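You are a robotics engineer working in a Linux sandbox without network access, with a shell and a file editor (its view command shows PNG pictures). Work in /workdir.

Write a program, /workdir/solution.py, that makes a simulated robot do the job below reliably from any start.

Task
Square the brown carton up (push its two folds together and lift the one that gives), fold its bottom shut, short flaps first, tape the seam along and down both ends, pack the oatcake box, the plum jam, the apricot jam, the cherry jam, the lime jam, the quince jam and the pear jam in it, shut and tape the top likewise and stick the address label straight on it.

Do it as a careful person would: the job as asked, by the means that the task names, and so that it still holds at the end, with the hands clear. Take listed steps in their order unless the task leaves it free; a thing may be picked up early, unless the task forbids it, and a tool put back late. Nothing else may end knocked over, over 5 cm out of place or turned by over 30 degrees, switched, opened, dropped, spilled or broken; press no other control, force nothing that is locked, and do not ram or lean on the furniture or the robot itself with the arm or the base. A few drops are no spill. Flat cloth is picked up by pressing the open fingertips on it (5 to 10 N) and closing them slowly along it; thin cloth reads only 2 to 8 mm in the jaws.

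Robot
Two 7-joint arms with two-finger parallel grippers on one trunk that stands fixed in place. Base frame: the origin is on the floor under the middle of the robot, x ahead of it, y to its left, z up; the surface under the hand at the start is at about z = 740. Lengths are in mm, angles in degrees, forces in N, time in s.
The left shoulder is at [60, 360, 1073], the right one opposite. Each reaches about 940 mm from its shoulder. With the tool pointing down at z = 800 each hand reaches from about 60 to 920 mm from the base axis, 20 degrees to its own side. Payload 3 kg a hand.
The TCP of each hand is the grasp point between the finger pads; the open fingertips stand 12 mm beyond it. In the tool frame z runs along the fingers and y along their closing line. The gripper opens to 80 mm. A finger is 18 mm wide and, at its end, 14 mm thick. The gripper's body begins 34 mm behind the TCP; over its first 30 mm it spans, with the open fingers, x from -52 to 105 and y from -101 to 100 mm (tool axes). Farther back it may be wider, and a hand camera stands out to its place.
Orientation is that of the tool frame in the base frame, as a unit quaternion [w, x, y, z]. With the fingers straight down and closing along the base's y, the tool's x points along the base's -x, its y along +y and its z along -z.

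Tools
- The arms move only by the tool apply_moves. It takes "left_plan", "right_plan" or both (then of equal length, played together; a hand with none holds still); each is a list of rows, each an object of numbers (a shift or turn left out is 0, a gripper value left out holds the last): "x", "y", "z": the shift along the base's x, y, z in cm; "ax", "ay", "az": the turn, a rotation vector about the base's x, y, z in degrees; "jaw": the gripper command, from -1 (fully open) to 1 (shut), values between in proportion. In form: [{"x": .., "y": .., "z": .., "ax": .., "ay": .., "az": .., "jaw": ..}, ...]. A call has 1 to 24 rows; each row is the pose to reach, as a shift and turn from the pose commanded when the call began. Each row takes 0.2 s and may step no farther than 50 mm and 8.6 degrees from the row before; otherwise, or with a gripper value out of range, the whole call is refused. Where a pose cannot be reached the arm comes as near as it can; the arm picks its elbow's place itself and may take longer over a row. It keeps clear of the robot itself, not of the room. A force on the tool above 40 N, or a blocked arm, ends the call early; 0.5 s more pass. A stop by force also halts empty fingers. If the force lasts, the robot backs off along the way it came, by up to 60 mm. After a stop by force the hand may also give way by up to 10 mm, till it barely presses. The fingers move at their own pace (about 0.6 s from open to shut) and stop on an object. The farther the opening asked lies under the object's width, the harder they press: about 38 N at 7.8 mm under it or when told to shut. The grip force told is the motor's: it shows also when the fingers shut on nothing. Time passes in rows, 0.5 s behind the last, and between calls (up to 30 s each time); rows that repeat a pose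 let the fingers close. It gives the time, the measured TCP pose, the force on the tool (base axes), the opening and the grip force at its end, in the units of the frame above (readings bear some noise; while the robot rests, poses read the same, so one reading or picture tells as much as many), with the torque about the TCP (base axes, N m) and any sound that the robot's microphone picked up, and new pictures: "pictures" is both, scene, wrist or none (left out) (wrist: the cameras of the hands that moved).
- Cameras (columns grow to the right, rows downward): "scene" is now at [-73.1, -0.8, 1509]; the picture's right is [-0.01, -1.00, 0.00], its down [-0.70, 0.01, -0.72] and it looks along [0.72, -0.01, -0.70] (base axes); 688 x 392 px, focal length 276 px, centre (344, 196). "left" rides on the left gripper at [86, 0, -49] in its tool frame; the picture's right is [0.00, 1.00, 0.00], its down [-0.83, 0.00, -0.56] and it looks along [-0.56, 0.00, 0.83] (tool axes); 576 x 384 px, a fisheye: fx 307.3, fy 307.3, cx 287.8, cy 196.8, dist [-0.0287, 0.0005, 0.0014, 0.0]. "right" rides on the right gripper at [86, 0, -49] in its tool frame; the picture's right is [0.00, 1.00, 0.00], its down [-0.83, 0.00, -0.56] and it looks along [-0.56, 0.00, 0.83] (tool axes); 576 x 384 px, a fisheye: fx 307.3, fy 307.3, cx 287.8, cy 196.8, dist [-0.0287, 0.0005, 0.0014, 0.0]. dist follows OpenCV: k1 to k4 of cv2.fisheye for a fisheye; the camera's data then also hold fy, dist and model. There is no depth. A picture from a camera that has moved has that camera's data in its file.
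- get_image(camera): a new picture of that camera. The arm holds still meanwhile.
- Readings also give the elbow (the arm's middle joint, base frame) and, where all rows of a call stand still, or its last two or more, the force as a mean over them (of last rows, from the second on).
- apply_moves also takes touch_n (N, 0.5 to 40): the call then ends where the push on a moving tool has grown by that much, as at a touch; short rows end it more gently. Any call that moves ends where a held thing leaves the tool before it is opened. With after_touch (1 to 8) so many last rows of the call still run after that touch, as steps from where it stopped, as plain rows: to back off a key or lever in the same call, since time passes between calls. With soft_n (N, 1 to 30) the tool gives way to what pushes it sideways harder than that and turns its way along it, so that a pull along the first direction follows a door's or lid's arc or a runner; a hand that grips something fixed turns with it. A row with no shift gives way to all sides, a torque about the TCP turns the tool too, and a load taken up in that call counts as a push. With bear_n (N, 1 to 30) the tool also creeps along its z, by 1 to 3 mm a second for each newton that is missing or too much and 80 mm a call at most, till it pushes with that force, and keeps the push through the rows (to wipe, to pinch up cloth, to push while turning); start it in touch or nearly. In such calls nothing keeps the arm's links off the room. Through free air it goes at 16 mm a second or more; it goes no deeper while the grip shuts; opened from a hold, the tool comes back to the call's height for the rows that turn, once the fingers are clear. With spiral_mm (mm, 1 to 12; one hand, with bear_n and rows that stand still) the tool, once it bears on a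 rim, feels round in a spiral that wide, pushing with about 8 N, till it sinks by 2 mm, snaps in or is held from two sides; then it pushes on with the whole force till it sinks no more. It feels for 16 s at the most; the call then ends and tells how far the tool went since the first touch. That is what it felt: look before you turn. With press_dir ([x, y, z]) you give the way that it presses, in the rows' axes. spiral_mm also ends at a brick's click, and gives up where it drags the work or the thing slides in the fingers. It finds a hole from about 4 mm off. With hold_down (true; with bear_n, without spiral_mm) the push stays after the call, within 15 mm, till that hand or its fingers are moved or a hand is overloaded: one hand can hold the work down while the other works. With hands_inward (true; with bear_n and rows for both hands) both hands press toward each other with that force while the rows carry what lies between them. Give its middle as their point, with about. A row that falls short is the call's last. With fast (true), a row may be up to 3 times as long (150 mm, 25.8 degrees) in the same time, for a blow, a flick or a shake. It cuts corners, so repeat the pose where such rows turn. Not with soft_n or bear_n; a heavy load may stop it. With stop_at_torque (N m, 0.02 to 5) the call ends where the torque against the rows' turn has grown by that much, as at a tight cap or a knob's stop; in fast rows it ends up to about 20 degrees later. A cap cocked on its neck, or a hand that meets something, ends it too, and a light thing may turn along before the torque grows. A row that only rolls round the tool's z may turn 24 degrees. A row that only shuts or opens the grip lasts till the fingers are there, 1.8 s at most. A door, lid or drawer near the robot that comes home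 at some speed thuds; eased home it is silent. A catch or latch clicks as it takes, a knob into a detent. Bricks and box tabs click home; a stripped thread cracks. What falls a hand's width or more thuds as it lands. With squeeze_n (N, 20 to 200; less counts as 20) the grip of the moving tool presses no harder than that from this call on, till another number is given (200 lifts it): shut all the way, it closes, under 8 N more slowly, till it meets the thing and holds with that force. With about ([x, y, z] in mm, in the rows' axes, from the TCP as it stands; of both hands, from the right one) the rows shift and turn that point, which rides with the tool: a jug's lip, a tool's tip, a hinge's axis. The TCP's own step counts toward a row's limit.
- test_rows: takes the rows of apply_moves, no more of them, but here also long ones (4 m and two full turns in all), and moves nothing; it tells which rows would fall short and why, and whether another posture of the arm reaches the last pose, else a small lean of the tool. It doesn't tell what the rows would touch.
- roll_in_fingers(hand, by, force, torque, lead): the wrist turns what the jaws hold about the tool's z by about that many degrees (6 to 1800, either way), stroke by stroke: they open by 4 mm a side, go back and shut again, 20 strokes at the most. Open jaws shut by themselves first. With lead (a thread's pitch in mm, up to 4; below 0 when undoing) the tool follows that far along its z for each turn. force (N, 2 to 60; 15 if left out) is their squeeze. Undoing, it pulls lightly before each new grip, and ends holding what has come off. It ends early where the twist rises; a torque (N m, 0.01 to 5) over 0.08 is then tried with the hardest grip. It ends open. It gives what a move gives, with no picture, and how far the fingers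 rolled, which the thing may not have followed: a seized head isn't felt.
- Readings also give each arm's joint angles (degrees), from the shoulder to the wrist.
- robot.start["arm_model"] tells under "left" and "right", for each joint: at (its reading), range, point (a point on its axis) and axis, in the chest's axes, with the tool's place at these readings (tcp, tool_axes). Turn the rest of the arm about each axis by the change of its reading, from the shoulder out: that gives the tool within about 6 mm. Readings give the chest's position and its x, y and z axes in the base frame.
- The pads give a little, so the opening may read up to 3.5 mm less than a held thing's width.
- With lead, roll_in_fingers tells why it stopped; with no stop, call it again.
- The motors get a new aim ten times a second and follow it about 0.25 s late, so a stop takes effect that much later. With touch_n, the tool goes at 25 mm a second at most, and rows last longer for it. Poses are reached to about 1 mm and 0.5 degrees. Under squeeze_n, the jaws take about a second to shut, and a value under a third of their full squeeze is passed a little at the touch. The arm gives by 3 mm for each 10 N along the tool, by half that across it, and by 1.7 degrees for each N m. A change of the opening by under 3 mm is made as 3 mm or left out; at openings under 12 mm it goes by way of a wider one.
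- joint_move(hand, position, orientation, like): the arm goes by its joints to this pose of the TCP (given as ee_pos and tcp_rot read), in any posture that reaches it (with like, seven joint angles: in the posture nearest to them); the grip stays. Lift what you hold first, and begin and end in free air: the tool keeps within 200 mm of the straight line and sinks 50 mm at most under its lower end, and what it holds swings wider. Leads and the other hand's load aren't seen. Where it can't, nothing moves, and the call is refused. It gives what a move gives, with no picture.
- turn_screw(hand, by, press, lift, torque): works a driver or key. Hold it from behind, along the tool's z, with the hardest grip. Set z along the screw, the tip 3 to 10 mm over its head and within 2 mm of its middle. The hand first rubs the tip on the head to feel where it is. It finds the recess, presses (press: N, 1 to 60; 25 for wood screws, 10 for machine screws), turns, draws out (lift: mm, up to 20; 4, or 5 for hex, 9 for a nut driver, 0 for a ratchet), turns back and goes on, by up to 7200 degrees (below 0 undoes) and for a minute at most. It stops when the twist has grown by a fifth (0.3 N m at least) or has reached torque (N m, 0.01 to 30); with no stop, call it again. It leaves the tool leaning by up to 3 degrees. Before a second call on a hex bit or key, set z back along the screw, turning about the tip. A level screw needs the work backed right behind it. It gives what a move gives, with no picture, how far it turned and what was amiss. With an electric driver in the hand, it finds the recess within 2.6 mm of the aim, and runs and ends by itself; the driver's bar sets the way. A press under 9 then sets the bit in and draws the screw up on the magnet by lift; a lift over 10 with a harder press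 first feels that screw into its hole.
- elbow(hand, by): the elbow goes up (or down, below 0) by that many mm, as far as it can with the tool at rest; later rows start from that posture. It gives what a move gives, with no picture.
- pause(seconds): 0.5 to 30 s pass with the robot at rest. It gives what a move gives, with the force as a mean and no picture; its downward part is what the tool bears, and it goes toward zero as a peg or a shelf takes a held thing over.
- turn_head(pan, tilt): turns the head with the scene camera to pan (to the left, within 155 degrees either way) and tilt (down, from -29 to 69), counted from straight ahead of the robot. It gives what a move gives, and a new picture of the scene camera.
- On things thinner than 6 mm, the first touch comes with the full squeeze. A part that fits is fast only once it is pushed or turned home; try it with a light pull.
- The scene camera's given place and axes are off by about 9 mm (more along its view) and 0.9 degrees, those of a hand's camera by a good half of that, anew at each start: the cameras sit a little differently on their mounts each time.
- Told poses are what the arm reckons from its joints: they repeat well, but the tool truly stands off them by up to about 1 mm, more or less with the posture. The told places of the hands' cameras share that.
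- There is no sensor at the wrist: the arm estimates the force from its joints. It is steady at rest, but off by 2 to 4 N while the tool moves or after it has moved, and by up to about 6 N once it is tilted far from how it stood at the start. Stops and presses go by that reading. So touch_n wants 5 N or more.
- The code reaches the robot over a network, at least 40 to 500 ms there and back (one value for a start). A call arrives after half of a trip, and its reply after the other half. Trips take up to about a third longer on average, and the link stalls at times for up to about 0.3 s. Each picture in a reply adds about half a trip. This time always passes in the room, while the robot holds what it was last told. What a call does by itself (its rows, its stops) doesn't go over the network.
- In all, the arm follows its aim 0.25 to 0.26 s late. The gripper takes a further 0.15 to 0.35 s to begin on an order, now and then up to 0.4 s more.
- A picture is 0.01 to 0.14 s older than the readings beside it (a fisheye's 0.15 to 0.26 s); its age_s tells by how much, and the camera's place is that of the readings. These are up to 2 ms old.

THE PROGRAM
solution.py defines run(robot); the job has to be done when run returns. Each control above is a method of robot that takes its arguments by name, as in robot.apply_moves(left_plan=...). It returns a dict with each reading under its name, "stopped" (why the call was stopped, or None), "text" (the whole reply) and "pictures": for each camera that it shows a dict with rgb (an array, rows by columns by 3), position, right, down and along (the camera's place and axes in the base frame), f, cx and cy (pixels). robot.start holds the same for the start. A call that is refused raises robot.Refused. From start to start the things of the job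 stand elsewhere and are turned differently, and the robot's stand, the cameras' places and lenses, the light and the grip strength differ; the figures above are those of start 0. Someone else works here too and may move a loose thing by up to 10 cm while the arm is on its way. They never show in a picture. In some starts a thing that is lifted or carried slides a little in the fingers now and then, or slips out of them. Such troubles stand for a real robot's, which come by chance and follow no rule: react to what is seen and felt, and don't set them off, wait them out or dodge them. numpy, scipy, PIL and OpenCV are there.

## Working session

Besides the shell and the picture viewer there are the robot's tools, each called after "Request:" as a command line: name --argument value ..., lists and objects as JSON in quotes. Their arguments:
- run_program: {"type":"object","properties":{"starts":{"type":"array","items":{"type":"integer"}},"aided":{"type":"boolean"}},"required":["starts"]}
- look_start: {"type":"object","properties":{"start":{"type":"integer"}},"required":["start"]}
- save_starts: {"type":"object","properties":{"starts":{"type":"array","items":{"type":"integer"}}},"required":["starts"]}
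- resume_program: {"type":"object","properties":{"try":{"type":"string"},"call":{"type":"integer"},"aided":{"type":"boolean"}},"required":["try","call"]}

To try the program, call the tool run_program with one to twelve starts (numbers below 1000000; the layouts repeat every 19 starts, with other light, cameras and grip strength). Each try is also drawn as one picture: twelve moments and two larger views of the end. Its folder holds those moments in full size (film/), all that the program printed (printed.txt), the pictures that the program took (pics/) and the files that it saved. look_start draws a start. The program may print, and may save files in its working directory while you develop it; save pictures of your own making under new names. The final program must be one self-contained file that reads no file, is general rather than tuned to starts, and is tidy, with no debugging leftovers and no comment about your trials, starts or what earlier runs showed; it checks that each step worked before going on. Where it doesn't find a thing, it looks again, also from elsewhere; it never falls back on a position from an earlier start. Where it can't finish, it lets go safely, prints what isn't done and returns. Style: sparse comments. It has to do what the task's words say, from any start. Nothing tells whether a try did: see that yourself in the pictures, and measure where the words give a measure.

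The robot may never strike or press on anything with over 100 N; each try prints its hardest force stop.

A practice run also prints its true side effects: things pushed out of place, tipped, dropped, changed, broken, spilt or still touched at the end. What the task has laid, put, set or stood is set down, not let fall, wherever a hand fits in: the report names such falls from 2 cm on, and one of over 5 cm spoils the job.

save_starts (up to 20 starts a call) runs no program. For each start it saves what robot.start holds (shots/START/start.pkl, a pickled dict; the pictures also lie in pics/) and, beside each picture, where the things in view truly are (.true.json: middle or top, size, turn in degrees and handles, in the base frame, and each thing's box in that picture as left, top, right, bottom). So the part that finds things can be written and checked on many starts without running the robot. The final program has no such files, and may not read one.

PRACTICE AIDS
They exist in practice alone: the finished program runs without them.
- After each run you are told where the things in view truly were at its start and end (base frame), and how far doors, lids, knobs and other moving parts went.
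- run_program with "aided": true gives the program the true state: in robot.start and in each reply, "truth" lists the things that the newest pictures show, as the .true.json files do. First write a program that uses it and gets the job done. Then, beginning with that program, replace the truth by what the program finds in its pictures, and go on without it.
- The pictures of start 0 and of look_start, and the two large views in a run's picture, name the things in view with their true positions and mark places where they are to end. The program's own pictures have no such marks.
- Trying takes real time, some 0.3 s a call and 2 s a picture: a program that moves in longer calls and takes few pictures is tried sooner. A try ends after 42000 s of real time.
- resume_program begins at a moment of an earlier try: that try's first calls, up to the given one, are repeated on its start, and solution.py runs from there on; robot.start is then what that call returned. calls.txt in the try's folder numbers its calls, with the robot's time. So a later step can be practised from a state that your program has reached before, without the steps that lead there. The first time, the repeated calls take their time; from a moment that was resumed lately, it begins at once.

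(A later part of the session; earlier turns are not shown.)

```bash
cd /workdir/src; cat p6_job.py
```

```text
# ---------------------------------------------------------------- the job

SURVEY = ((20, 300, 1080, 0, 0), (130, 220, 1040, 55, 8), (100, 370, 940, 0, 8),
          (170, 340, 1080, -90, 12), (240, 330, 1020, -170, 8))
CAMERA = vec(86, 0, -49)
SHOULDERS = {h: vec(60, side * 360, 1073) for h, side in SIDES.items()}
TURN_UP = dict(low=TABLE + 88.5, high=TABLE + 135.5, rolls=(30, -60), dips=(12, 12), carry=TABLE + 172)
TURN_OVER = dict(low=TABLE + 107, high=TABLE + 82, rolls=(180, 0), dips=(-12, -3, -.1, -.1, .1, .1, 4, 13), carry=TABLE + 180)
SPREAD, HALF_SHUT, SHUT = [-58, -58, -18, -18], [87, 87, 44, 44], [90] * 4
# Jars at one end of the carton: x, y, the hand's yaw, its pitch on the jar, and the jar's tilt on the way in.
SLOTS = (56, 79, 0, -6, 16), (-56, 79, 180, -6, 16), (0, 72, 0, -12, 0)
TAPING_POSTURE = vec(61, 4, -42, 139, -156, 53, -4)
BY_NECK, BY_TAIL = 14, 28                    # the hand's pitch on the tape gun, to carry it and to drag it


def stretch(hand, p, R):
    """How far the wrist must at least be from the shoulder; 719 is a straight arm."""
    x, y, z = (p - SHOULDERS[hand]) @ R
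    return np.hypot(np.hypot(x, y) - 88, z - 210)


def footprint(frame, path):
    """The places on the table over which a hand comes lower than the goods' tops."""
    P = np.concatenate([frame.points(p + hand_points(w) @ R.T) for p, R, w in path])
    return P[P[:, 2] < JAR_TOP + 15] * (1, 1, 0) + UP * TABLE


def floor(frame, length, width):
    return np.array([frame.at(x, y, TABLE) for x in np.linspace(-length, length, 9) for y in np.linspace(-width, width, 9)])


def grasps(kind, pitches, cants=(0,)):
    """Ways to hold a thing, in its own frame."""
    if kind is GUN:
        return [(vec(-80 * (pitch == BY_TAIL), 0, TABLE + 29), Ry(-pitch) @ DOWN, 56) for pitch in pitches]
    return [(Rz(yaw) @ vec(-6 * np.sign(pitch) * (abs(pitch) > 45), 0, kind.top - 3 - np.clip(abs(pitch) - 12, 0, 30) / 6),
             Rz(yaw) @ Rx(cant) @ Ry(-pitch) @ DOWN, opening)
            for opening, pitch, cant, yaw in product((80, 64), pitches, cants, range(0, 360, 10 if kind is JAR else 180))]


def within_reach(gun):
    """Where a tape gun that lies there has to be drawn, along its handle, before it can be lifted."""
    places = [gun.moved(-d, 0) for d in range(0, 150, 10)]
    return min(places, key=lambda place: max(703, stretch(RIGHT, *place.pose(*grasps(GUN, [BY_NECK])[0])[:2])))


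class Job:
    def __init__(self, robot):
        self.robot, self.bot = robot, Pilot(robot)
        self.green, self.mounts = {}, {h: np.zeros(6) for h in SIDES}
        self.held, self.gun_home, self.views = {}, None, []

    # ---- looking

    def look(self, *hands):
        """Views from hands' cameras. Pictures lag, so the arms first come to rest."""
        self.bot.rest()
        pictures = {h: self.robot.get_image(camera=h)['pictures'][h] for h in hands}
        for h, picture in pictures.items():
            if h not in self.green:
                self.green[h] = table_colour(picture)
        return [View(picture, self.green[h], self.mounts[h]) for h, picture in pictures.items()]

    def survey(self):
        bot = self.bot
        bot.table, bot.half_width = find_table([View(p, table_colour(p), np.zeros(6)) for p in self.robot.start['pictures'].values()])
        views = {h: [] for h in SIDES}
        for shift in (0, 0, 0, 0, 0), (20, -70, 50, 25, 0), (-20, 40, 30, -25, 0):
            for x, y, z, yaw, pitch in np.add(SURVEY, shift):
                bot.travel({h: [(vec(x, s * y, z), Rz(s * yaw) @ Ry(pitch) @ DOWN, 80)] for h, s in SIDES.items()}, bot.table)
                for h, view in zip(SIDES, self.look(*SIDES)):
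                    views[h].append(view)
            if self.take_stock(views):
                return self.settle()
        raise Trouble('not all things are in sight')

    def take_stock(self, views):
        """Finds the things of the job in both hands' views. Tells whether all are there."""
        bot, every = self.bot, views[LEFT] + views[RIGHT]
        area = bot.table.moved(300, 0), 760, 1240
        self.box, self.label, self.gun, self.carton = (Thing(k, k.search(every, *area)[0][1]) for k in (BOX, LABEL, GUN, FLAT))
        bot.things = [self.box, self.label, self.gun, self.carton]

        def lids():
            found = JAR.search(every, bot.table.moved(230, 0), 500, 1200, count=12)
            return [Frame(f.x, f.y, 0) for score, f in found if score > .4 and bot.gap(f.at(0, 0, TABLE)) > 12]

        self.mounts = calibrate(views, lids()[:6])
        bot.table, bot.half_width = find_table(every)
        jars = [Thing(JAR, f) for f in (JAR.fit(every, f) for f in lids()) if f][:6]
        frames = [thing.kind.fit(every, thing.frame) for thing in bot.things]
        if len(jars) < 6 or None in frames:
            return False
        for thing, frame in zip(bot.things, frames):
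            thing.frame = frame
        self.goods = [self.box] + name_jams(every, jars)
        bot.things += jars
        return True

    def settle(self):
        x = self.bot.table.x + 92
        y = -3 - .6 * (x - 620)
        spare = np.clip(y - self.bot.table.y + self.bot.half_width - 475, 0, 25)
        self.work = Frame(x, y - spare, -6 - spare / 6)
        self.slide = self.best_slide()

    def sightings(self, kind, thing, views, size):
        """Places near a thing's last one that look like a kind and are not taken, as (score, frame)."""
        return [(score, f) for score, f in kind.search(views, thing.frame, size + 160, size + 160, count=4)
                if score > .4 and f.distance(thing.frame) < size / 2 and self.bot.gap(f.at(0, 0, kind.top - 15), thing) > 5]

    def refind(self, thing, views, size=260):
        """Finds a thing at or near its last place. Tells whether it was found."""
        for place in [thing.frame] * (thing.kind is GUN) + [f for _, f in self.sightings(thing.kind, thing, views, size)]:
            frame = thing.kind.fit(views, place)
            if frame:
                thing.frame = frame
                return True
        return False

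    def find_fallen(self, jar, views):
        for score, frame in self.sightings(FALLEN, jar, views, 400):
            if score > max(.65, JAR.search(views, frame, 120, 120)[0][0]):
                jar.frame = frame
                return True
        return False

    def look_at(self, hand, frame, z, back, yaw):
        self.bot.travel({hand: [(vec(min(frame.x - back, 760), np.clip(frame.y, -380, 440), z), Rz(yaw) @ DOWN, 80)]})
        return self.look(hand)

    def look_for(self, hand, thing):
        """Looks for a thing from several sides, and stands it up if it is a jar that has fallen over."""
        for post in (960, 50, 0), (1040, 110, 30), (1040, 110, -30):
            views = self.look_at(hand, thing.frame, *post)
            if thing.kind is JAR and self.find_fallen(thing, views):
                views = self.look_at(hand, thing.frame, 960, 0, 0)
                if self.find_fallen(thing, views) and self.stand_up(hand, thing):
                    return
            elif self.refind(thing, views, 400):
                return
        raise Trouble(f'the {thing.name} is not to be found')

    def inspect(self, shape, angles):
        """Looks at the carton from its ends and finds its place and the angles of its shape."""
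        for higher in 0, 90, 150:
            z = max(shape(angles)[..., 2].max() + 110, TABLE + 290) + higher
            posts = {h: self.carton.frame.pose((0, side * 250, z), crosswise(side, 14)) for h, side in SIDES.items()}
            self.bot.travel({h: [(np.clip(p, (0, -330, 0), (760, 400, 2000)), R, 80)] for h, (p, R) in posts.items()})
            self.views = self.look(*SIDES)
            frame, found, match = self.fit_carton(shape, angles, range(0, 139, 6) if shape is lying else range(-72, 91, 6))
            if match > .45:
                self.carton.frame, self.carton.blocks = frame, bounds(shape(found))
                return found
        raise Trouble('the carton is not as it should be')

    def fit_carton(self, shape, angles, choices=()):
        return fit_carton(self.views, self.carton.frame, shape, angles, choices)

    # ---- picking and placing

    def choose(self, hand, options, thing):
        """The best of some (frame, grasp) pairs for a hand, or None."""
        bot, ranked = self.bot, []
        for rank, (frame, grasp) in enumerate(options):
            p, R, opening = frame.pose(*grasp)
            room = min(bot.room_along(hand, [(p + UP * z, R) for z in (0, 20, 50, 100)], opening=opening, skip=thing),
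                       (p + BODY @ R.T)[:, 2].min() - TABLE - 10)
            twist = abs(lean_and_yaw(hand, R) - lean_and_yaw(hand, bot.aim[hand][1]))[2]
            if room > 2 and stretch(hand, p, R) < 716:
                ranked.append((min(room, 20) - max(0, stretch(hand, p, R) - 670) / 3 - twist / 25
                               - norm(lean_and_yaw(hand, R)[:2]) / 3 + opening / 4, rank))
        best = [options[rank] for _, rank in sorted(ranked, reverse=True)[:16]]
        for first_try in True, False:
            for frame, grasp in best:
                if bot.plan(hand, [frame.pose(*offset(grasp, 0, 0, z)) for z in (45, 0, 45)]).margin > 5:
                    return frame, grasp
            if best and first_try:
                bot.draw_back(hand)
        return None

    def pick(self, hand, thing, pitches, cants=(0,), lift=88):
        """Looks at a thing from close by and takes it. Tells if there was a way to."""
        bot = self.bot
        for _ in range(6):
            choice = self.choose(hand, [(thing.frame, g) for g in grasps(thing.kind, pitches, cants)], thing)
            if choice is None:
                return False
            planned, grasp = choice
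            bot.travel({hand: [offset(grasp, 0, 0, z) for z in (45, 0, 45)]}, planned)
            height = max(45, 94 - grasp[1][2] @ CAMERA) + 60 * (BY_TAIL in pitches)
            bot.glide({hand: planned.pose(*offset(grasp[:2], 0, 0, height))})
            if not self.refind(thing, self.look(hand)):
                self.look_for(hand, thing)
                continue
            if thing.kind is not GUN:
                thing.frame = thing.frame.moved(0, 0, wrap(planned.yaw - thing.frame.yaw) if thing.kind is JAR
                                                else 180 * round(wrap(planned.yaw - thing.frame.yaw) / 180))
            if thing.frame.distance(planned) < 10 and abs(wrap(thing.frame.yaw - planned.yaw)) < 8:
                if self.take(hand, thing, grasp, lift):
                    return True
        raise Trouble(f'the {thing.name} cannot be picked up')

    def take(self, hand, thing, grasp, lift=88):
        bot = self.bot
        width, squeeze = {BOX: (39, 20), GUN: (22, 200)}.get(thing.kind, (49, 20))
        bot.play({hand: [offset(grasp, 0, 0, 30)]}, thing.frame)
        if bot.feel(hand, thing.frame.at(*grasp[0]), 9) or abs(bot.grip(hand, 0, squeeze_n=squeeze) - width) > 6:
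            bot.grip(hand, grasp[2])
            bot.shift({hand: UP * 45}, step=20)
            return False
        bot.things.remove(thing)
        closing = grasp[1][:, 1]
        grasp = grasp[0], turn(np.degrees(np.cross(closing, unit(closing * (1, 1, 0))))) @ grasp[1], grasp[2]
        self.held[hand] = thing, grasp
        bot.load[hand] = (thing.corners() - grasp[0]) @ grasp[1]
        bot.shift({hand: UP * lift}, step=16)
        return True

    def put(self, hand, frame, pose, way, play, clear, blind):
        """Lowers what a hand holds by some offsets from a pose till it stands, and lets go. Tells if there was room."""
        bot = self.bot
        over = offset(pose[:2], *way[0][:2], clear)
        bot.travel({hand: [over, pose[:2], over]}, frame)
        if blind:
            bot.play({hand: [offset(over, 0, 0, -blind)]}, frame, step=12, rest=1)
        bot.feel(hand, frame.points(pose[0] + way), 7)
        if bot.pose(hand)[0][2] > pose[0][2] + 18:
            bot.play({hand: [over]}, frame, step=20)
            return False
        self.let_go(hand, play, clear)
        return True

    def let_go(self, hand, play, clear):
        bot = self.bot
        bot.grip(hand, min(80, bot.width(hand) + play))
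        del self.held[hand]
        bot.load[hand] = np.zeros((0, 3))
        bot.shift({hand: UP * 30}, step=12)
        bot.shift({hand: UP * (clear - 25)})

    def put_on_table(self, hand, *zones):
        """Stands what a hand holds outside the first zone that leaves a place, else where it came from.
        Tells if it has moved."""
        thing, grasp = self.held[hand]
        for zone in *zones, None:
            places = [thing.frame] if zone is None else self.free_places(hand, thing, zone)
            while choice := self.choose(hand, [(f, (*grasp[:2], self.bot.width(hand) + 18)) for f in places], thing):
                if self.put(hand, choice[0], grasp, [-3 * UP], 14, 88, 0):
                    thing.frame = choice[0]
                    self.bot.things.append(thing)
                    return zone is not None
                places = [f for f in places if f.distance(choice[0]) > 70]
        raise Trouble(f'no place for the {thing.name}')

    def stand_up(self, hand, jar):
        jar.fallen = True
        options = [(jar.frame, (vec(12, 0, TABLE + 25), Ry(lean) @ Rz(yaw) @ DOWN, opening))
                   for opening in (80, 68) for lean, yaw in ((48, 0), (35, 180), (25, 180))]
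        for left in 3, 2, 1, 0:
            if choice := self.choose(hand, options, jar):
                break
            require(left and self.thin_out(jar.frame, 100), f'the {jar.name} has fallen out of reach')
        _, R, opening = grasp = choice[1]
        self.bot.travel({hand: [offset(grasp, 0, 0, z) for z in (60, 0, 60)]}, jar.frame)
        if not self.take(hand, jar, grasp):
            return False
        jar.fallen = False
        self.held[hand] = jar, (vec(0, 0, TABLE + 44), Ry(-90) @ R, opening)
        self.put_on_table(hand, floor(self.work, 110, 200))
        return True

    def handle(self, hand, errand):
        """Does an errand with a thing in the hand, and begins anew when that slips out."""
        lost = None
        for _ in range(5):
            try:
                if lost:
                    self.look_for(hand, lost)
                return errand()
            except Slipped:
                require(hand in self.held, 'a hand lost its hold')
                lost, _ = self.held.pop(hand)
                self.bot.load[hand] = np.zeros((0, 3))
                self.bot.grip(hand, 80)
                lost.frame = Frame(*self.bot.pose(hand)[0][:2], lost.frame.yaw)
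                self.bot.things.append(lost)
        raise Trouble('things keep slipping out of the fingers')

    def look_over(self):
        """Makes sure of where the loose things are now."""
        self.bot.travel({h: [(vec(40, s * 310, 1050), DOWN, 80)] for h, s in SIDES.items()}, self.bot.table)
        views = dict(zip(SIDES, self.look(*SIDES)))
< truncated lines 294-422 >
...RS[hand])[:2])
                    if reach > 780 or (frame.y > self.work.y) != (hand == LEFT):
                        continue
                    spare = Thing(thing.kind, frame).gap(keep_free).min()
                    if spare > 22:
                        room = min(bot.gap(frame.points(foot)).min(), bot.table.local(frame.points(foot))[:, 0].min() + 10)
                        if room > 10:
                            places.append((min(room, 40) + min(spare, 40) / 2 - max(0, reach - 750) / 2
                                           - frame.distance(thing.frame) / 25, frame))
        apart = []
        for _, f in sorted(places, key=lambda place: -place[0]):
            if len(apart) < 9 and all(f.distance(g) > 30 for g in apart):
                apart.append(f)
        return [f.moved(0, 0, yaw) for f in apart for yaw in range(0, 360, 30 if thing.kind is JAR else 180)]

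    # ---- the steps

    def begin(self, legs, *args, hands=SIDES, like=None, frame=None):
        """Travels to where a manoeuvre on the carton starts; gives its legs, ready to play."""
        legs = {h: legs(SIDES[h], *args) for h in hands}
        self.bot.travel({h: sum(legs[h], []) for h in hands}, frame or self.carton.frame, like)
        return [dict(zip(hands, leg)) for leg in zip(*legs.values())]

    def back_out(self):
        for shift in (0, 10, 25), (0, 20, 15), (0, 0, 100):
            with suppress(Stopped):
                self.bot.shift({h: vec(*shift) * (1, side, 1) for h, side in SIDES.items()}, self.carton.frame, step=12)

    def perform(self, legs, *args, steps):
        """Plays a manoeuvre of both hands, and backs out of it if they are stopped."""
        try:
            for leg, step in zip(self.begin(legs, *args), steps):
                with suppress(Slipped):
                    self.bot.play(leg, self.carton.frame, step=step, degrees=8, rest=2)
        except Stopped:
            self.back_out()

    def square(self):
        angle = 0
        for _ in range(4):
            try:
                self.open_out(angle)
            except Stopped:
                self.back_out()
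            angle = self.inspect(lying, [85])[0]
            if abs(angle - 90) < 14:
                return
            angle = 0 if angle < 6 else min(angle, 80)
            self.make_room(footprint(self.carton.frame, sum(opening_legs(1, angle, (0, 0, 0)) + opening_legs(-1, angle, (0, 0, 0)), [])))
        raise Trouble('the carton does not stay square')

    def open_out(self, angle):
        """Opens the carton well past square, since its creases spring back."""
        bot = self.bot
        for last_try in False, False, True:
            frame, slide = self.carton.frame, (0, 0, 0) if angle else self.slide
            down, meet, lift, let_go, *_ = self.begin(opening_legs, angle, slide)
            bot.play(down, frame, step=20)
            if angle or last_try or lies_flat_at(self.look(*SIDES), frame):
                break
            self.inspect(lying, [0])
            self.slide = self.best_slide()
            self.look_over()
            self.make_room(self.squaring_zone())
        bot.play(meet, frame, step=8)
        bot.play(lift, frame, step=5, degrees=4, rest=2)
        self.carton.frame = frame.moved(*slide).moved(0, 25 * (1 - cos(angle)) - 47)
        sunk = bot.press({RIGHT: -UP}, lambda: bot.force(RIGHT)[2], 9, 2, 12)
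        over, to_stop, back = ({RIGHT: leg} for leg in opening_legs(-1, angle, slide, sunk)[4:])
        bot.play({LEFT: let_go[LEFT]}, frame, step=25)
        bot.play(over, frame, step=6, rest=1)
        with suppress(Stopped):
            bot.play(to_stop, frame, step=5, touch_n=10)
        bot.play(back, frame, step=10)

    def tumble(self, how, shape, angles):
        """Takes the carton between both hands, turns it and sets it down at the work place."""
        bot = self.bot
        for _ in range(3):
            frame = self.carton.frame
            self.make_room(self.tumbling_zone(frame, how))
            with suppress(Stopped):
                over, near, meet, carry, release, away = self.begin(
                    lambda side: tumbling_legs(side, frame, self.work, **how), frame=BASE)
                bot.play(over, step=30)
                bot.play(near, step=10)
                bot.play(meet, step=4)
                bot.play({h: [clasp(side, frame, how['low'], how['rolls'][0], how['dips'][0])] for h, side in SIDES.items()},
                         step=3, rest=2)
                if (bot.force(LEFT) - bot.force(RIGHT)) @ frame.R[:, 1] / 2 > 9:
                    break
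            self.back_out()
            self.inspect(shape, angles)
        else:
            raise Trouble('the hands get no hold on the carton')
        bot.play(carry, step=14, degrees=6)
        self.carton.frame = self.work
        try:
            bot.play(release, step=3)
            bot.play(away)
        except Stopped:
            self.back_out()

    def shut(self, shape, rim, angles):
        """Folds the short flaps in, then the long ones over them, creasing each so that it stays."""
        creased = False
        for _ in range(9):
            angles = self.inspect(shape, angles)
            short, long = min(angles[:2]), min(angles[2:])
            if creased and short > 70 and long > 35:
                return
            creased = short > 70 and long > 23
            if creased:
                self.perform(crease_long_legs, rim, steps=(40, 8, 10, 30))
                angles = HALF_SHUT
            elif short > 35:
                self.perform(tuck_legs, rim, steps=(40, 8, 40, 40, 8, 20))
                angles = [85, 85, 33, 33]
            else:
                self.perform(crease_short_legs, rim, short - 2, steps=(40, 12, 25))
                angles = [50, 50, *angles[2:]]
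        raise Trouble('the flaps do not stay folded')

    def tape(self, shape, rim):
        angles = HALF_SHUT
        for _ in range(2):
            if self.carton.frame.distance(self.work) > 10 or abs(self.carton.frame.yaw - self.work.yaw) > 2.5:
                self.tumble(dict(low=rim - 20, high=rim - 20, rolls=(0, 0), dips=(12, 12), carry=rim - 20), shape, angles)
                self.inspect(shape, angles)
            self.run_tape(shape, rim)
            angles = self.inspect(shape, SHUT)
            if min(angles[2:]) > 78 and tape_gaps(self.views, self.carton.frame, rim + LID) == 0:
                return
        raise Trouble('the tape does not hold the seam')

    def run_tape(self, shape, rim):
        bot, frame = self.bot, self.carton.frame

        def path(lean):
            return [GUN_HANGS] + [frame.pose(*w) for w in sum(taping_legs(-1, rim + LID, lean), [])]

        def get_ready():
            self.take_gun()
            behind, push, off = self.begin(trimming_legs, hands=[LEFT], frame=BASE)
            lean = next((lean for lean in (36, 30, 24) if bot.plan(RIGHT, path(lean), TAPING_POSTURE).margin > 10), 18)
            bot.travel({RIGHT: path(lean)}, like=TAPING_POSTURE)
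            bot.play(behind, step=25)
            bot.play(push, step=8, rest=2)
            bot.play(off, step=25)
            bot.load[RIGHT] = (self.gun.corners() - self.held[RIGHT][1][0]) @ GUN_HOLD
            legs = [{RIGHT: leg} for leg in taping_legs(-1, rim + LID, lean)]
            bot.play(legs[0], frame, step=25)
            return legs[1:4]

        down, meet, up = self.handle(RIGHT, get_ready)
        near, shut, ease, aside, back, lower, stay, rise, leave = self.begin(hold_legs, rim, hands=[LEFT])
        bot.play(near, frame)
        bot.play(shut, frame, rest=2)
        self.carton.blocks = bounds(shape(SHUT))
        bot.play(down, frame, step=25, rest=2)
        tare = bot.force(RIGHT)[2]
        bot.play(meet, frame, step=4, rest=2)
        bot.play(up, frame, step=5, degrees=3, rest=2)
        sink = bot.press({RIGHT: -UP}, lambda: bot.force(RIGHT)[2] - tare, 9, 5.6, 10)
        first, second, corner, end, cut, away = ({RIGHT: leg} for leg in taping_legs(-1, rim + LID, short=sink)[4:])
        bot.play(first, frame, step=8, rest=2)
        bot.play(ease, frame, step=4)
        bot.play(aside, frame)
        bot.play(second, frame, step=8, degrees=4, rest=2)
        bot.play(back, frame)
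        bot.play(lower, frame)
        bot.play(stay, frame, step=5, rest=2)
        bot.play(corner, frame, step=5, rest=2)
        bot.play(end, frame, step=5, rest=2)
        bot.play(cut, frame, step=8, degrees=3)
        bot.play(rise, frame)
        bot.mind_elbow(LEFT, leave[LEFT], frame)
        bot.play(leave, frame)
        self.handle(RIGHT, lambda: RIGHT in self.held and bot.play(away, frame))
        self.return_gun()

    def spread(self):
        """Bends the top flaps outward, so that the hands fit in."""
        self.make_room(floor(self.work, 135, 205))
        angles = [0] * 4
        for _ in range(6):
            angles = self.inspect(TOP_UP, angles)
            if max(angles[:2]) > -42:
                self.perform(spread_short_legs, steps=(25, 10, 25))
                angles = [*SPREAD[:2], *angles[2:]]
            elif max(angles[2:]) > -11:
                self.perform(spread_long_legs, steps=(25, 10, 25))
                angles = SPREAD
            else:
                return
        raise Trouble('the top flaps do not stay open')

    def pack(self):
        """The box goes in the middle, and three jars at each end."""
        slots = {side: list(SLOTS) for side in SIDES.values()}
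        for thing in self.goods:
            hand = self.hand_for(thing)
            side = SIDES[hand] if slots[SIDES[hand]] else -SIDES[hand]
            x, *slot = (28, 0, 0, 0, 0) if thing is self.box else slots[side].pop(0)
            require(any(self.handle(hand, lambda: self.stow(hand, thing, side, x + dx, *slot)) for dx in (0, -4, 4)),
                    f'the {thing.name} does not go in')

    def stow(self, hand, thing, side, x, y, yaw, pitch, tilt):
        bot, frame = self.bot, self.carton.frame
        self.fetch(hand, thing, pitch)
        if thing is self.box:
            pose, way = (vec(x, y, BOX_TOP + 1), DOWN), [-3 * UP]
        else:
            lean = Rx(side * 10) @ Rz(yaw) @ Ry(-tilt)
            foot = vec(x, side * y, TABLE + 8 + 25 * norm(lean[2, :2]))
            pose = foot + lean @ UP * (self.held[hand][1][0][2] - TABLE), lean @ Ry(-pitch) @ DOWN
            # A tilted jar is not pressed down, or its foot slides. The middle one goes in where there is most room.
            way = [UP] if tilt else [(0, -18 * side, 14), (0, 0, 14), -3 * UP]
        stowed = self.put(hand, frame, pose, way, 7, 190, 120)
        if stowed:
            bot.travel({hand: [(vec(0, SIDES[hand] * 250, TABLE + 290), DOWN, 80)]}, frame)
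        else:
            self.put_on_table(hand, floor(frame, 110, 200))
            self.inspect(TOP_UP, SPREAD)
        return stowed

    def peel_label(self):
        bot = self.bot
        near, scoop, peel, lift = peeling_legs()
        for _ in range(4):
            planned = self.label.frame = Frame(self.label.frame.x, self.label.frame.y, wrap(self.label.frame.yaw, 180, bot.table.yaw))
            bot.travel({LEFT: [(*w, 26) for w in near + scoop + lift]}, planned)
            bot.play({LEFT: near}, planned)
            if not self.refind(self.label, self.look(LEFT)):
                self.look_for(LEFT, self.label)
            elif self.label.frame.distance(planned) < 10:
                frame = self.label.frame.moved(0, 0, 180 * round((planned.yaw - self.label.frame.yaw) / 180))
                bot.play({LEFT: scoop}, frame, step=5, rest=1)
                bot.grip(LEFT, 0, squeeze_n=20)
                with suppress(Slipped):
                    bot.play({LEFT: peel}, frame, step=4)
                bot.play({LEFT: lift}, frame, step=15)
                if not LABEL.fit(self.look(LEFT), frame):
                    return
        raise Trouble('the label does not come off its stand')

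    def stick_label(self):
        bot, frame = self.bot, self.carton.frame
        self.peel_label()
        bot.load[LEFT] = np.array([(0, 0, 110)])
        near, lay, off, away = self.begin(labelling_legs, hands=[LEFT])
        bot.play(near, frame, step=15, rest=3)
        with suppress(Slipped):
            bot.play(lay, frame, step=6, rest=1)
        bot.load[LEFT] = np.zeros((0, 3))
        bot.grip(LEFT, 12)
        bot.play(off, frame, step=5)
        bot.play(away, frame, step=15)
        place = self.find_stuck_label()
        spots = [(vec(x, 0, RIM + LID + 12), Rz(90 * np.sign(place.yaw)).T @ crosswise(1, 0), 30) for x in (-38, 0, 38)]
        bot.travel({LEFT: [offset(w, 0, 0, z) for w in spots for z in (30, 0)]}, place)
        for spot in spots:
            bot.play({LEFT: [offset(spot, 0, 0, 12)]}, place)
            require(bot.feel(LEFT, place.at(*spot[0]) - 6 * UP, 7), 'the label is not pressed on')
            bot.shift({LEFT: 14 * UP}, step=10)
        require(abs(wrap(self.find_stuck_label().yaw - self.carton.frame.yaw, 90)) < 8, 'the label is not straight')

    def find_stuck_label(self):
        self.inspect(TOP_UP, SHUT)
        place = STUCK_LABEL.fit(self.views, STUCK_LABEL.search(self.views, self.carton.frame, 260, 320)[0][1])
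        require(place, 'the label is not on the carton')
        return place

    def steps(self):
        return (('looking round', self.survey),
                ('making room', lambda: self.make_room(self.squaring_zone())),
                ('squaring the carton', self.square),
                ('standing it bottom up', lambda: self.tumble(TURN_UP, lying, [85])),
                ('shutting the bottom', lambda: self.shut(BOTTOM_UP, HIGH_RIM, [0] * 4)),
                ('taping the bottom', lambda: self.tape(BOTTOM_UP, HIGH_RIM)),
                ('turning it over', lambda: self.tumble(TURN_OVER, BOTTOM_UP, SHUT)),
                ('spreading the top flaps', self.spread),
                ('packing', self.pack),
                ('shutting the top', lambda: self.shut(TOP_UP, RIM, SPREAD)),
                ('taping the top', lambda: self.tape(TOP_UP, RIM)),
                ('sticking the label on', self.stick_label),
                ('drawing the hands back', self.look_over))

    def give_up(self):
        """Sets down what the hands hold and draws them back."""
        def set_down(hand):
            self.put_on_table(hand, *[floor(self.work, 110, 200)] * (self.held[hand][0] is not self.gun))

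        for hand, act in [*product(self.held, [set_down]), *product(SIDES, [self.bot.draw_back])]:
            with suppress(Trouble, self.robot.Refused):
                act(hand)


def run(robot):
    job = Job(robot)
    names, steps = zip(*job.steps())
    for i, step in enumerate(steps):
        try:
            step()
        except Exception as trouble:
            print(f'Stopped: {trouble}. Not done:', ', '.join(names[i:]))
            job.give_up()
            return
    print('The carton is packed, taped and labelled.')
```

```bash
cd /workdir/src; sed -n 290,425p p6_job.py
```

```text
    def look_over(self):
        """Makes sure of where the loose things are now."""
        self.bot.travel({h: [(vec(40, s * 310, 1050), DOWN, 80)] for h, s in SIDES.items()}, self.bot.table)
        views = dict(zip(SIDES, self.look(*SIDES)))
        for thing in self.bot.things:
            seen, known = [views[self.hand_for(thing)]], thing.frame
            if thing is not self.carton and not thing.kind.fit(seen, known):
                if self.refind(thing, seen) and thing.frame.distance(known) < 15:
                    thing.frame = known

    def hand_for(self, thing):
        return LEFT if thing.frame.y > self.work.y else RIGHT

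    def squaring_paths(self, slide):
        """Both hands' waypoints for opening the flat carton and for standing it up."""
        flat = self.carton.frame
        return {h: [flat.pose(*w) for w in sum(opening_legs(side, 0, slide), [])]
                + sum(tumbling_legs(side, flat.moved(*slide).moved(0, -47), self.work, **TURN_UP), [])
                for h, side in SIDES.items()}

    def best_slide(self):
        """How the carton should slide while it is opened, so that the hands reach it and keep off the tools."""
        def cost(slide):
            paths = self.squaring_paths(slide)
            P = footprint(BASE, paths[LEFT] + paths[RIGHT])
            from_edge = self.bot.table.local(self.carton.frame.moved(*slide).at(0, -47, 0))[0]
            wrists = self.bot.table.local(np.array([p - 295 * R[:, 2] for p, R, _ in paths[LEFT] + paths[RIGHT]]))
            return (max([695] + [stretch(h, *w[:2]) for h in SIDES for w in paths[h]]) + norm(slide) / 100
                    + max(0, abs(wrists[:, 1]).max() + 15 - self.bot.half_width)
                    + max(0, 20 - min(thing.gap(P).min() for thing in (self.gun, self.label))) + max(0, 115 - from_edge))

        if cost((0, 0, 0)) < 698:
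            return 0, 0, 0
        return min(product((0, -35, -70), (30, 0, -30, -60, -90, -120), vec(0, -.5, -1) * self.carton.frame.yaw), key=cost)

    def squaring_zone(self):
        P = [footprint(BASE, path) for path in self.squaring_paths(self.slide).values()]
        return np.concatenate(P + [floor(self.carton.frame, 136, 215), floor(self.work, 95, 130),
                                   floor(self.carton.frame.moved(*self.slide).moved(0, -47), 136, 130)])

    def tumbling_zone(self, start, how):
        P = [footprint(BASE, sum(tumbling_legs(side, start, self.work, **how), [])) for side in SIDES.values()]
        return np.concatenate(P + [floor(self.work, 95, 130)])

    def gun_zone(self):
        near, home = within_reach(self.gun.frame), self.gun_home or self.gun.frame
        drags = [footprint(place, grasps(GUN, [BY_TAIL])) for place in (near, home) if near.distance(home) > 5]
        return np.concatenate([footprint(near, grasps(GUN, [BY_NECK])), *drags])

    def loose(self):
        return [t for t in self.goods if t in self.bot.things]

    def stand_aside(self, thing, zone):
        """Moves a thing out of a zone, if possible to where it may stay till it is packed."""
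        hand = self.hand_for(thing)
        later = [self.gun_zone(), self.tumbling_zone(self.work, TURN_OVER)]
        if self.box in self.loose() and thing is not self.box:
            later += [footprint(self.box.frame, grasps(BOX, [0]))]

        def errand():
            return ((self.pick(hand, thing, (0, 15, -15, 30, -30, 42, -42, -52))
                     or self.pick(hand, thing, (0, 30, -30, 42, -42, -50), (-14, 14)))
                    and self.put_on_table(hand, np.concatenate([zone, *later]), zone))

        return self.handle(hand, errand)

    def make_room(self, zone):
        """Stands goods aside that are in a zone, or that will be hard to reach."""
        moved = False
        for _ in range(14):
            awkward = [t for t in self.loose()
                       if t.gap(zone).min() < 18 or norm((t.frame.origin - SHOULDERS[self.hand_for(t)])[:2]) > 790]
            if awkward:
                moved = any(self.stand_aside(thing, zone) for thing in awkward)
                require(moved, f'the {awkward[0].name} is out of reach')
            elif moved:
                self.look_over()
                moved = False
            else:
                return

    def thin_out(self, place, size):
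        """Stands one of the goods that are nearest to a place aside. Tells if it could."""
        near = sorted((t for t in self.loose() if not t.fallen), key=lambda t: t.frame.distance(place))
        return any(self.stand_aside(t, floor(place, size, size)) for t in near[:3])

    def fetch(self, hand, thing, pitch):
        """Picks a thing up as it has to be held for packing; first moves it or a neighbour if need be."""
        for left in 4, 3, 2, 1, 0:
            if self.pick(hand, thing, (pitch,)):
                return
            require(left and self.thin_out(thing.frame, 50), f'the {thing.name} is out of reach')

    def drag_gun(self, goal):
        """Slides the tape gun by its tail to a place that depends on where it lies."""
        require(self.pick(RIGHT, self.gun, [BY_TAIL], lift=0), 'the tape gun is out of reach')
        self.gun_home = self.gun_home or self.gun.frame
        place = goal(self.gun.frame)
        self.bot.play({RIGHT: [self.held[RIGHT][1][:2]]}, place, step=10)
        self.let_go(RIGHT, 14, 88)
        self.gun.frame = place
        self.bot.things.append(self.gun)

    def take_gun(self):
        for _ in range(3):
            self.make_room(self.gun_zone())
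            if within_reach(self.gun.frame).distance(self.gun.frame):
                self.handle(RIGHT, lambda: self.drag_gun(within_reach))
            if self.pick(RIGHT, self.gun, [BY_NECK]):
                self.gun_home = self.gun_home or self.gun.frame
                return
        raise Trouble('the tape gun is out of reach')

    def return_gun(self):
        def errand():
            if RIGHT not in self.held:
                self.take_gun()
            self.gun.frame = within_reach(self.gun_home)
            self.put_on_table(RIGHT)

        self.handle(RIGHT, errand)
        if self.gun.frame.distance(self.gun_home) > 32:
            self.handle(RIGHT, lambda: self.drag_gun(lambda _: self.gun_home))

    def free_places(self, hand, thing, keep_free):
        """Some good places for a thing on one hand's side, in all its turns."""
        bot, places = self.bot, []
        foot = thing.corners()[::2]
        for x in np.arange(35, 420, 12):
            for y in np.arange(bot.half_width - 48, -100, -12):
                for yaw in (0,) if thing.kind is JAR else (0, 45, 90, 135):
                    frame = bot.table.moved(x, SIDES[hand] * y, yaw)
                    reach = norm((frame.origin - SHOULDERS[hand])[:2])
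                    if reach > 780 or (frame.y > self.work.y) != (hand == LEFT):
                        continue
                    spare = Thing(thing.kind, frame).gap(keep_free).min()
```

```bash
cd /workdir/src; cat p4_moves.py
```

```text
# ---------------------------------------------------------------- manoeuvres, in the carton's frame
# Its seam runs along y. A manoeuvre gives one hand's legs, each a list of waypoints.

LONG, SHORT, FLAP = 87, 122, 85              # hinges from the middle; a flap's length
RIM, HIGH_RIM = TABLE + 99, TABLE + 183      # the short flaps' hinges: top up, bottom up
LONG_RIM, LID = 4, 6                         # the long flaps' hinges and their top, over that


def lengthwise(side, lean):
    return Rx(-side * lean) @ DOWN


def crosswise(side, lean):
    return Rx(-side * lean) @ Rz(-side * 90) @ DOWN


def level(side, roll, dip):
    return Ry(-roll) @ tool((0, -side * cos(dip), -sin(dip)), (0, 0, 1))


def by_point(place, R, point, *opening):
    """The waypoint that brings a point of the tool to a place."""
    return (vec(*place) - R @ point, R, *opening)


def offset(waypoint, *shift):
    return (waypoint[0] + shift, *waypoint[1:])


def on_flap(hinge, way, angle, reach, R, opening, finger=0):
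    """A fingertip behind a flap that has folded by an angle toward a way."""
    along, behind = way * sin(angle) + UP * cos(angle), UP * sin(angle) - way * cos(angle)
    lead = np.clip(-8 * behind @ R, -1, 1)
    point = vec(9 * lead[0], finger * (opening / 2 + 7) + 7 * lead[1], 12)
    return by_point(hinge + along * reach + 2 * behind, R, point, opening)


def opening_legs(side, first, slide, sunk=10):
    """Pushes the two folds together and lifts the right one, from the angle at which the walls stand.
    On the way the hands slide the carton by (x, y, yaw)."""
    def left(angle, push):
        lean = np.interp(angle, (16, 30, 50, 80), (-8, 10, 10, 33))
        depth = np.interp(lean, (-8, 10), (6, 0))
        y = 205 - 110 * (1 - cos(angle)) + 3 * sin(angle) - push
        return by_point((0, y, TABLE + 1 + 18 * sin(max(lean, 10)) + depth * .8), crosswise(1, lean), (-9, 0, 12 - depth), 48)

    def right(angle, push):
        lean = np.interp(angle, (40, 88), (0, -40))
        depth = np.interp(angle, (0, 40, 50, 88), (7, 4, 8, 10))
        y = -35 - 110 * (1 - cos(angle)) - 170 * cos(angle) - 4 * sin(angle) + push
        z = TABLE + np.interp(angle, (0, 5, 40, 50), (11, 5, -1, 3)) + 170 * sin(angle)
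        return by_point((0, y, z), crosswise(-1, lean), (-9.5, 0, 12 - depth), 48)

    def at(angle, push=None):
        push = np.interp(angle, (8, 16, 40, 50), (14, 9, 5, 2)) if push is None else push
        return offset((left if side > 0 else right)(angle, push), 0, 25 * (1 - cos(first)), 0)

    def slid(waypoints, share=1):
        return [Frame(*vec(*slide) * share).pose(*w) for w in waypoints]

    def beyond(angle, y, z):
        return offset(top[-1], 0, 170 * (cos(102) - cos(angle)) + y, 170 * (sin(angle) - sin(102)) + z)

    beside = at(first, -14)
    top = [offset(at(88), 0, y * (side < 0), z * (side < 0)) for y, z in ((12, 0), (26, -2))]
    lift = [slid([at(a)], ramp(a, 30, 88))[0] for a in (5, 8, 12, 16, 22, 30, 40, 50, 60, 70, 80, 88) if a > first]
    if side > 0:
        clear = [offset(top[-1], 0, y, z) for y, z in ((45, 4), (90, 60), (90, 150))]
        rest = clear, clear[-1:], clear[-1:], clear[-1:]
    else:
        rest = (top[-1:], [beyond(a, 0, -sunk - 8 * ramp(a, 102, 120)) for a in range(105, 121, 5)],
                [beyond(a, 0, -sunk - 8) for a in range(125, 141, 5)],
                [beyond(a, -14, 4) for a in range(130, 94, -5)] + [beyond(95, -74, 64)])
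    return ([offset(beside, 0, 0, 110), offset(beside, 0, 0, 50)], [offset(beside, 0, 0, 20), beside, at(first)],
            lift + slid(top), *map(slid, rest))


def clasp(side, frame, z, roll, dip, half=115):
    """A hand's fingertips on the carton's end wall."""
    edge = 9 * np.sign(dip)
    return frame.pose(*by_point(vec(0, side * half, z) + Ry(-roll) @ vec(0, 0, edge), level(side, roll, dip), (edge, 0, 12), 72))


def tumbling_legs(side, start, goal, low, high, rolls, dips, carry):
    """Clasps the carton by its ends, turns it about its length and sets it down at the goal."""
    def at(share, z, half=115):
        frame = Frame(*(start.origin + (goal.origin - start.origin) * share)[:2], start.yaw + (goal.yaw - start.yaw) * share)
        return clasp(side, frame, z, np.interp(share, (0, 1), rolls), np.interp(share, np.linspace(0, 1, len(dips)), dips), half)

    return ([at(0, low + 150, 155), at(0, low + 80, 152)], [at(0, low + 20, 150), at(0, low, 140)],
            [at(0, low, 128), at(0, low, 118)],
            [at(share, carry) for share in np.linspace(0, 1, 13)] + [at(1, high + 8)], [at(1, high), at(1, high, 132)],
            [at(1, high + 20, 150), at(1, high + 150, 158)])


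def crease_short_legs(side, rim, first):
    """Folds a short flap in and past level, from the angle at which it stands."""
    R, hinge, way = lengthwise(side, 12), vec(10, side * SHORT, rim), vec(0, -side, 0)
    fold = [on_flap(hinge, way, a, np.interp(a, (0, 45, 90, 135), (58, 52, 36, 28)), R, 80, -side) for a in range(0, 106, 7)]
    lead = [offset(fold[0], 0, side * (FLAP * sin(-a) + min(5, -a / 4)), FLAP * (cos(a) - 1)) for a in np.arange(first, 0, 8)]
    start = (lead + fold)[0]
    return ([offset(start, 0, side * 30, 130), offset(start, 0, side * 15, 0)], lead + fold,
            fold[-2:-9:-2] + [offset(fold[-8], 0, side * 40, 110)])


def tuck_legs(side, rim):
    """One finger keeps a short flap down while the other draws a long flap over it."""
    end = -side

    def at(y, z, roll, opening):
        R = level(side, end * roll, 20)
        point = (-9, -end * np.sign(R[0, 1]) * (opening / 2 + 14), 12)
        return by_point((end * 29, side * y, rim + z), R, point, opening)

    def astride(angle):
        reach, roll = 58 - .22 * angle, angle
        for _ in range(4):
            out = 2 + 11.5 * abs(sin(angle - roll))
            d = vec(LONG - 29 - reach * sin(angle) + out * cos(angle), 8 + reach * cos(angle) + out * sin(angle))
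            span = np.sqrt(d @ d - 11.5 ** 2)
            roll = bearing(d) - bearing((span, 11.5))
        return at(95, -11, roll, span - 14)

    pinch = [at(95, -11, roll, 80) for roll in (18, 22, 26, 30, 34)]
    for angle in (0, 5, 10, 15, 20, 25, 30, 35, 40, 46, 52, 58, 64, 70, 76):
        pinch += [(*pinch[-1][:2], astride(angle)[2]), astride(angle)]
    ease = [offset(w, 0, 0, 1.5 * i) for i, w in enumerate(pinch[-6:-19:-2], 1)]
    return ([at(165, 170, 15, 80), at(160, 32, 15, 80)],
            [at(140, 32, 15, 80), at(97, 30, 15, 80), at(96, 0, 15, 80), at(95, -11, 15, 80)], pinch, ease,
            [offset(ease[-1], 0, 0, 17), offset(ease[-1], 0, side * 45, 22)], [offset(ease[-1], 0, side * 70, 120)])


def crease_long_legs(side, rim):
    end = -side
    R, hinge = crosswise(side, 28), vec(end * LONG, side * 6, rim + LONG_RIM)
    fold = [on_flap(hinge, vec(-end, 0, 0), a, 62, R, 50, -end * np.sign(R[0, 1])) for a in range(5, 91, 5)]
    return ([offset(fold[0], 0, side * 90, 80), offset(fold[0], end * 4, side * 20, 45), offset(fold[0], end * 4, 0, 0)],
            fold, [offset(fold[-1], end * 8, 0, 22), offset(fold[-1], end * 28, 0, 50)],
            [offset(fold[-1], end * 30, side * 20, 80), offset(fold[-1], end * 30, side * 150, 130)])


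def hold_legs(side, rim):
    """Both fingers of one hand press the long flaps shut. Then it lets the tape gun pass,
    and steadies the carton on the taped end."""
    top = rim + LID

    def at(angle):
        x, z = LONG - 67 * sin(angle) + 2 * cos(angle), 67 * cos(angle) + 2 * sin(angle)
        return by_point((0, side * 70, rim + LONG_RIM + z), crosswise(side, 28), (9, 0, 12), min(80, 2 * x))

    shut, R = [at(a) for a in range(45, 91, 5)], crosswise(side, 2)
    stay, over = by_point((0, -side * 45, top), R, (9, 0, 12)), (vec(-35, side * 45, top + 290), R)
    aside = (vec(-45, side * 410, top + 300), R)
    return ([offset(shut[0], 0, 0, 60), offset(shut[0], 0, 0, 8)], shut + [offset(shut[-1], 0, 0, -d) for d in (2, 4)],
            [offset(shut[-1], 0, 0, 8)],
            [(*offset(shut[-1], 0, side * 30, 48)[:2], 80), (vec(-15, side * 270, top + 150), crosswise(side, 20)), aside],
            [over, offset(stay, 0, 0, 200)], [offset(stay, 0, 0, 20)], [offset(stay, 0, 0, -4)],
            [offset(stay, 0, 0, 120), over], [offset(aside, 0, side * 30, 20)])


def spread_short_legs(side):
    R, hinge = crosswise(side, 8), vec(0, side * SHORT, RIM + 2)
    fold = [on_flap(hinge, vec(0, side, 0), a, np.interp(a, (0, 30, 90), (68, 66, 62)), R, 60) for a in np.linspace(0, 115, 18)]
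    return ([offset(fold[0], 0, -side * 12, 110), offset(fold[0], 0, -side * 12, 0)], fold,
            fold[15:6:-2] + [offset(fold[7], 0, 0, 90)])


def spread_long_legs(side):
    R, hinge = crosswise(side, 28), vec(side * LONG, side * 6, RIM + 6)
    fold = [on_flap(hinge, vec(side, 0, 0), a, 68, R, 30, side * np.sign(R[0, 1])) for a in range(0, 46, 5)]
    return ([offset(fold[0], -side * 10, side * 120, 110), offset(fold[0], -side * 10, side * 30, 80),
             offset(fold[0], -side * 10, 0, 0)], fold,
            fold[6::-3] + [offset(fold[0], 0, side * 30, 80), offset(fold[0], 0, side * 160, 130)])


LABEL_HOLD = tool((1, 0, -1), (0, 1, 0))


def peeling_legs():
    """In the label's frame: scoops up its free end and, once the fingers have shut, peels it off its stand."""
    legs = [(-95, 90), (-85, 30)], [(-85, 8), (-55, 6), (-46, 12), (-40, 20)], [(-50, 30)], [(-80, 150)]
    return [[(vec(x, 0, LABEL_TOP + z), LABEL_HOLD) for x, z in leg] for leg in legs]


def labelling_legs(side):
    """Sets the hanging label's edge on the far flap, lays it down and draws the opened fingers off."""
    legs = [(3, 150), (3, 110)], [(3, 92), (10, 80), (26, 55), (38, 32), (42, 21)], [(72, 21)], [(102, 90)]
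    return [[(vec(44, y, RIM + LID + z), Rz(-90) @ LABEL_HOLD) for y, z in leg] for leg in legs]


ROLLER = vec(183, -31, 0)
GUN_UPRIGHT = tool((1, 0, 0), (0, 0, 1)) @ DOWN.T
GUN_HOLD = Ry(7) @ DOWN
GUN_HANGS = vec(570, -20, 1220), GUN_UPRIGHT @ GUN_HOLD


def trimming_legs(side):
    """The tape gun sags in the fingers as it is lifted. The other hand pushes its head back till it hangs plumb."""
    legs = [(140, 190), (140, 30)], [(40, 30)], [(64, 30), (64, 220)]
    return [[(GUN_HANGS[0] + (x, side * y, -135), level(side, 0, 12), 0) for x, y in leg] for leg in legs]


def taping_legs(side, top, first=8, short=0):
    """Rolls tape up the right wall, along the seam and down the left wall, and cuts it.
    The gun leans along each push, since the fingers bear little twist."""
    def at(y, z, lean):
        G = Rx(lean) @ GUN_UPRIGHT
        return vec(0, y, top + z) + G @ (vec(short, 0, 0) - ROLLER), G @ GUN_HOLD

    legs = ([(-165, 100, 8), (-165, 70, 18)], [(-165, -55, first)], [(-142, -55, first), (-130, -55, first)],
            [(-130, -30, first), (-130, -6, first), (-134, 4, 20), (-134, 11, 14), (-128, 15, 8), (-114, 15, 8), (-108, 12, 8)],
            [(-22, 12, 8)], [(30, 12.3, -20), (116, 12.3, -35), (118, 11.5, -66)],
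            [(y, z, -66) for y, z in ((124, 11), (129, 11), (136, 9), (141, 3), (142, -8), (137, -11), (131, -17))],
            [(129, -24, -66), (129, -57, -66)],
            [(130, -57, -36), (170, -57, -45)], [(170, 100, -30), (-120, 120, -10)])
    return [[at(*w) for w in leg] for leg in legs]
```

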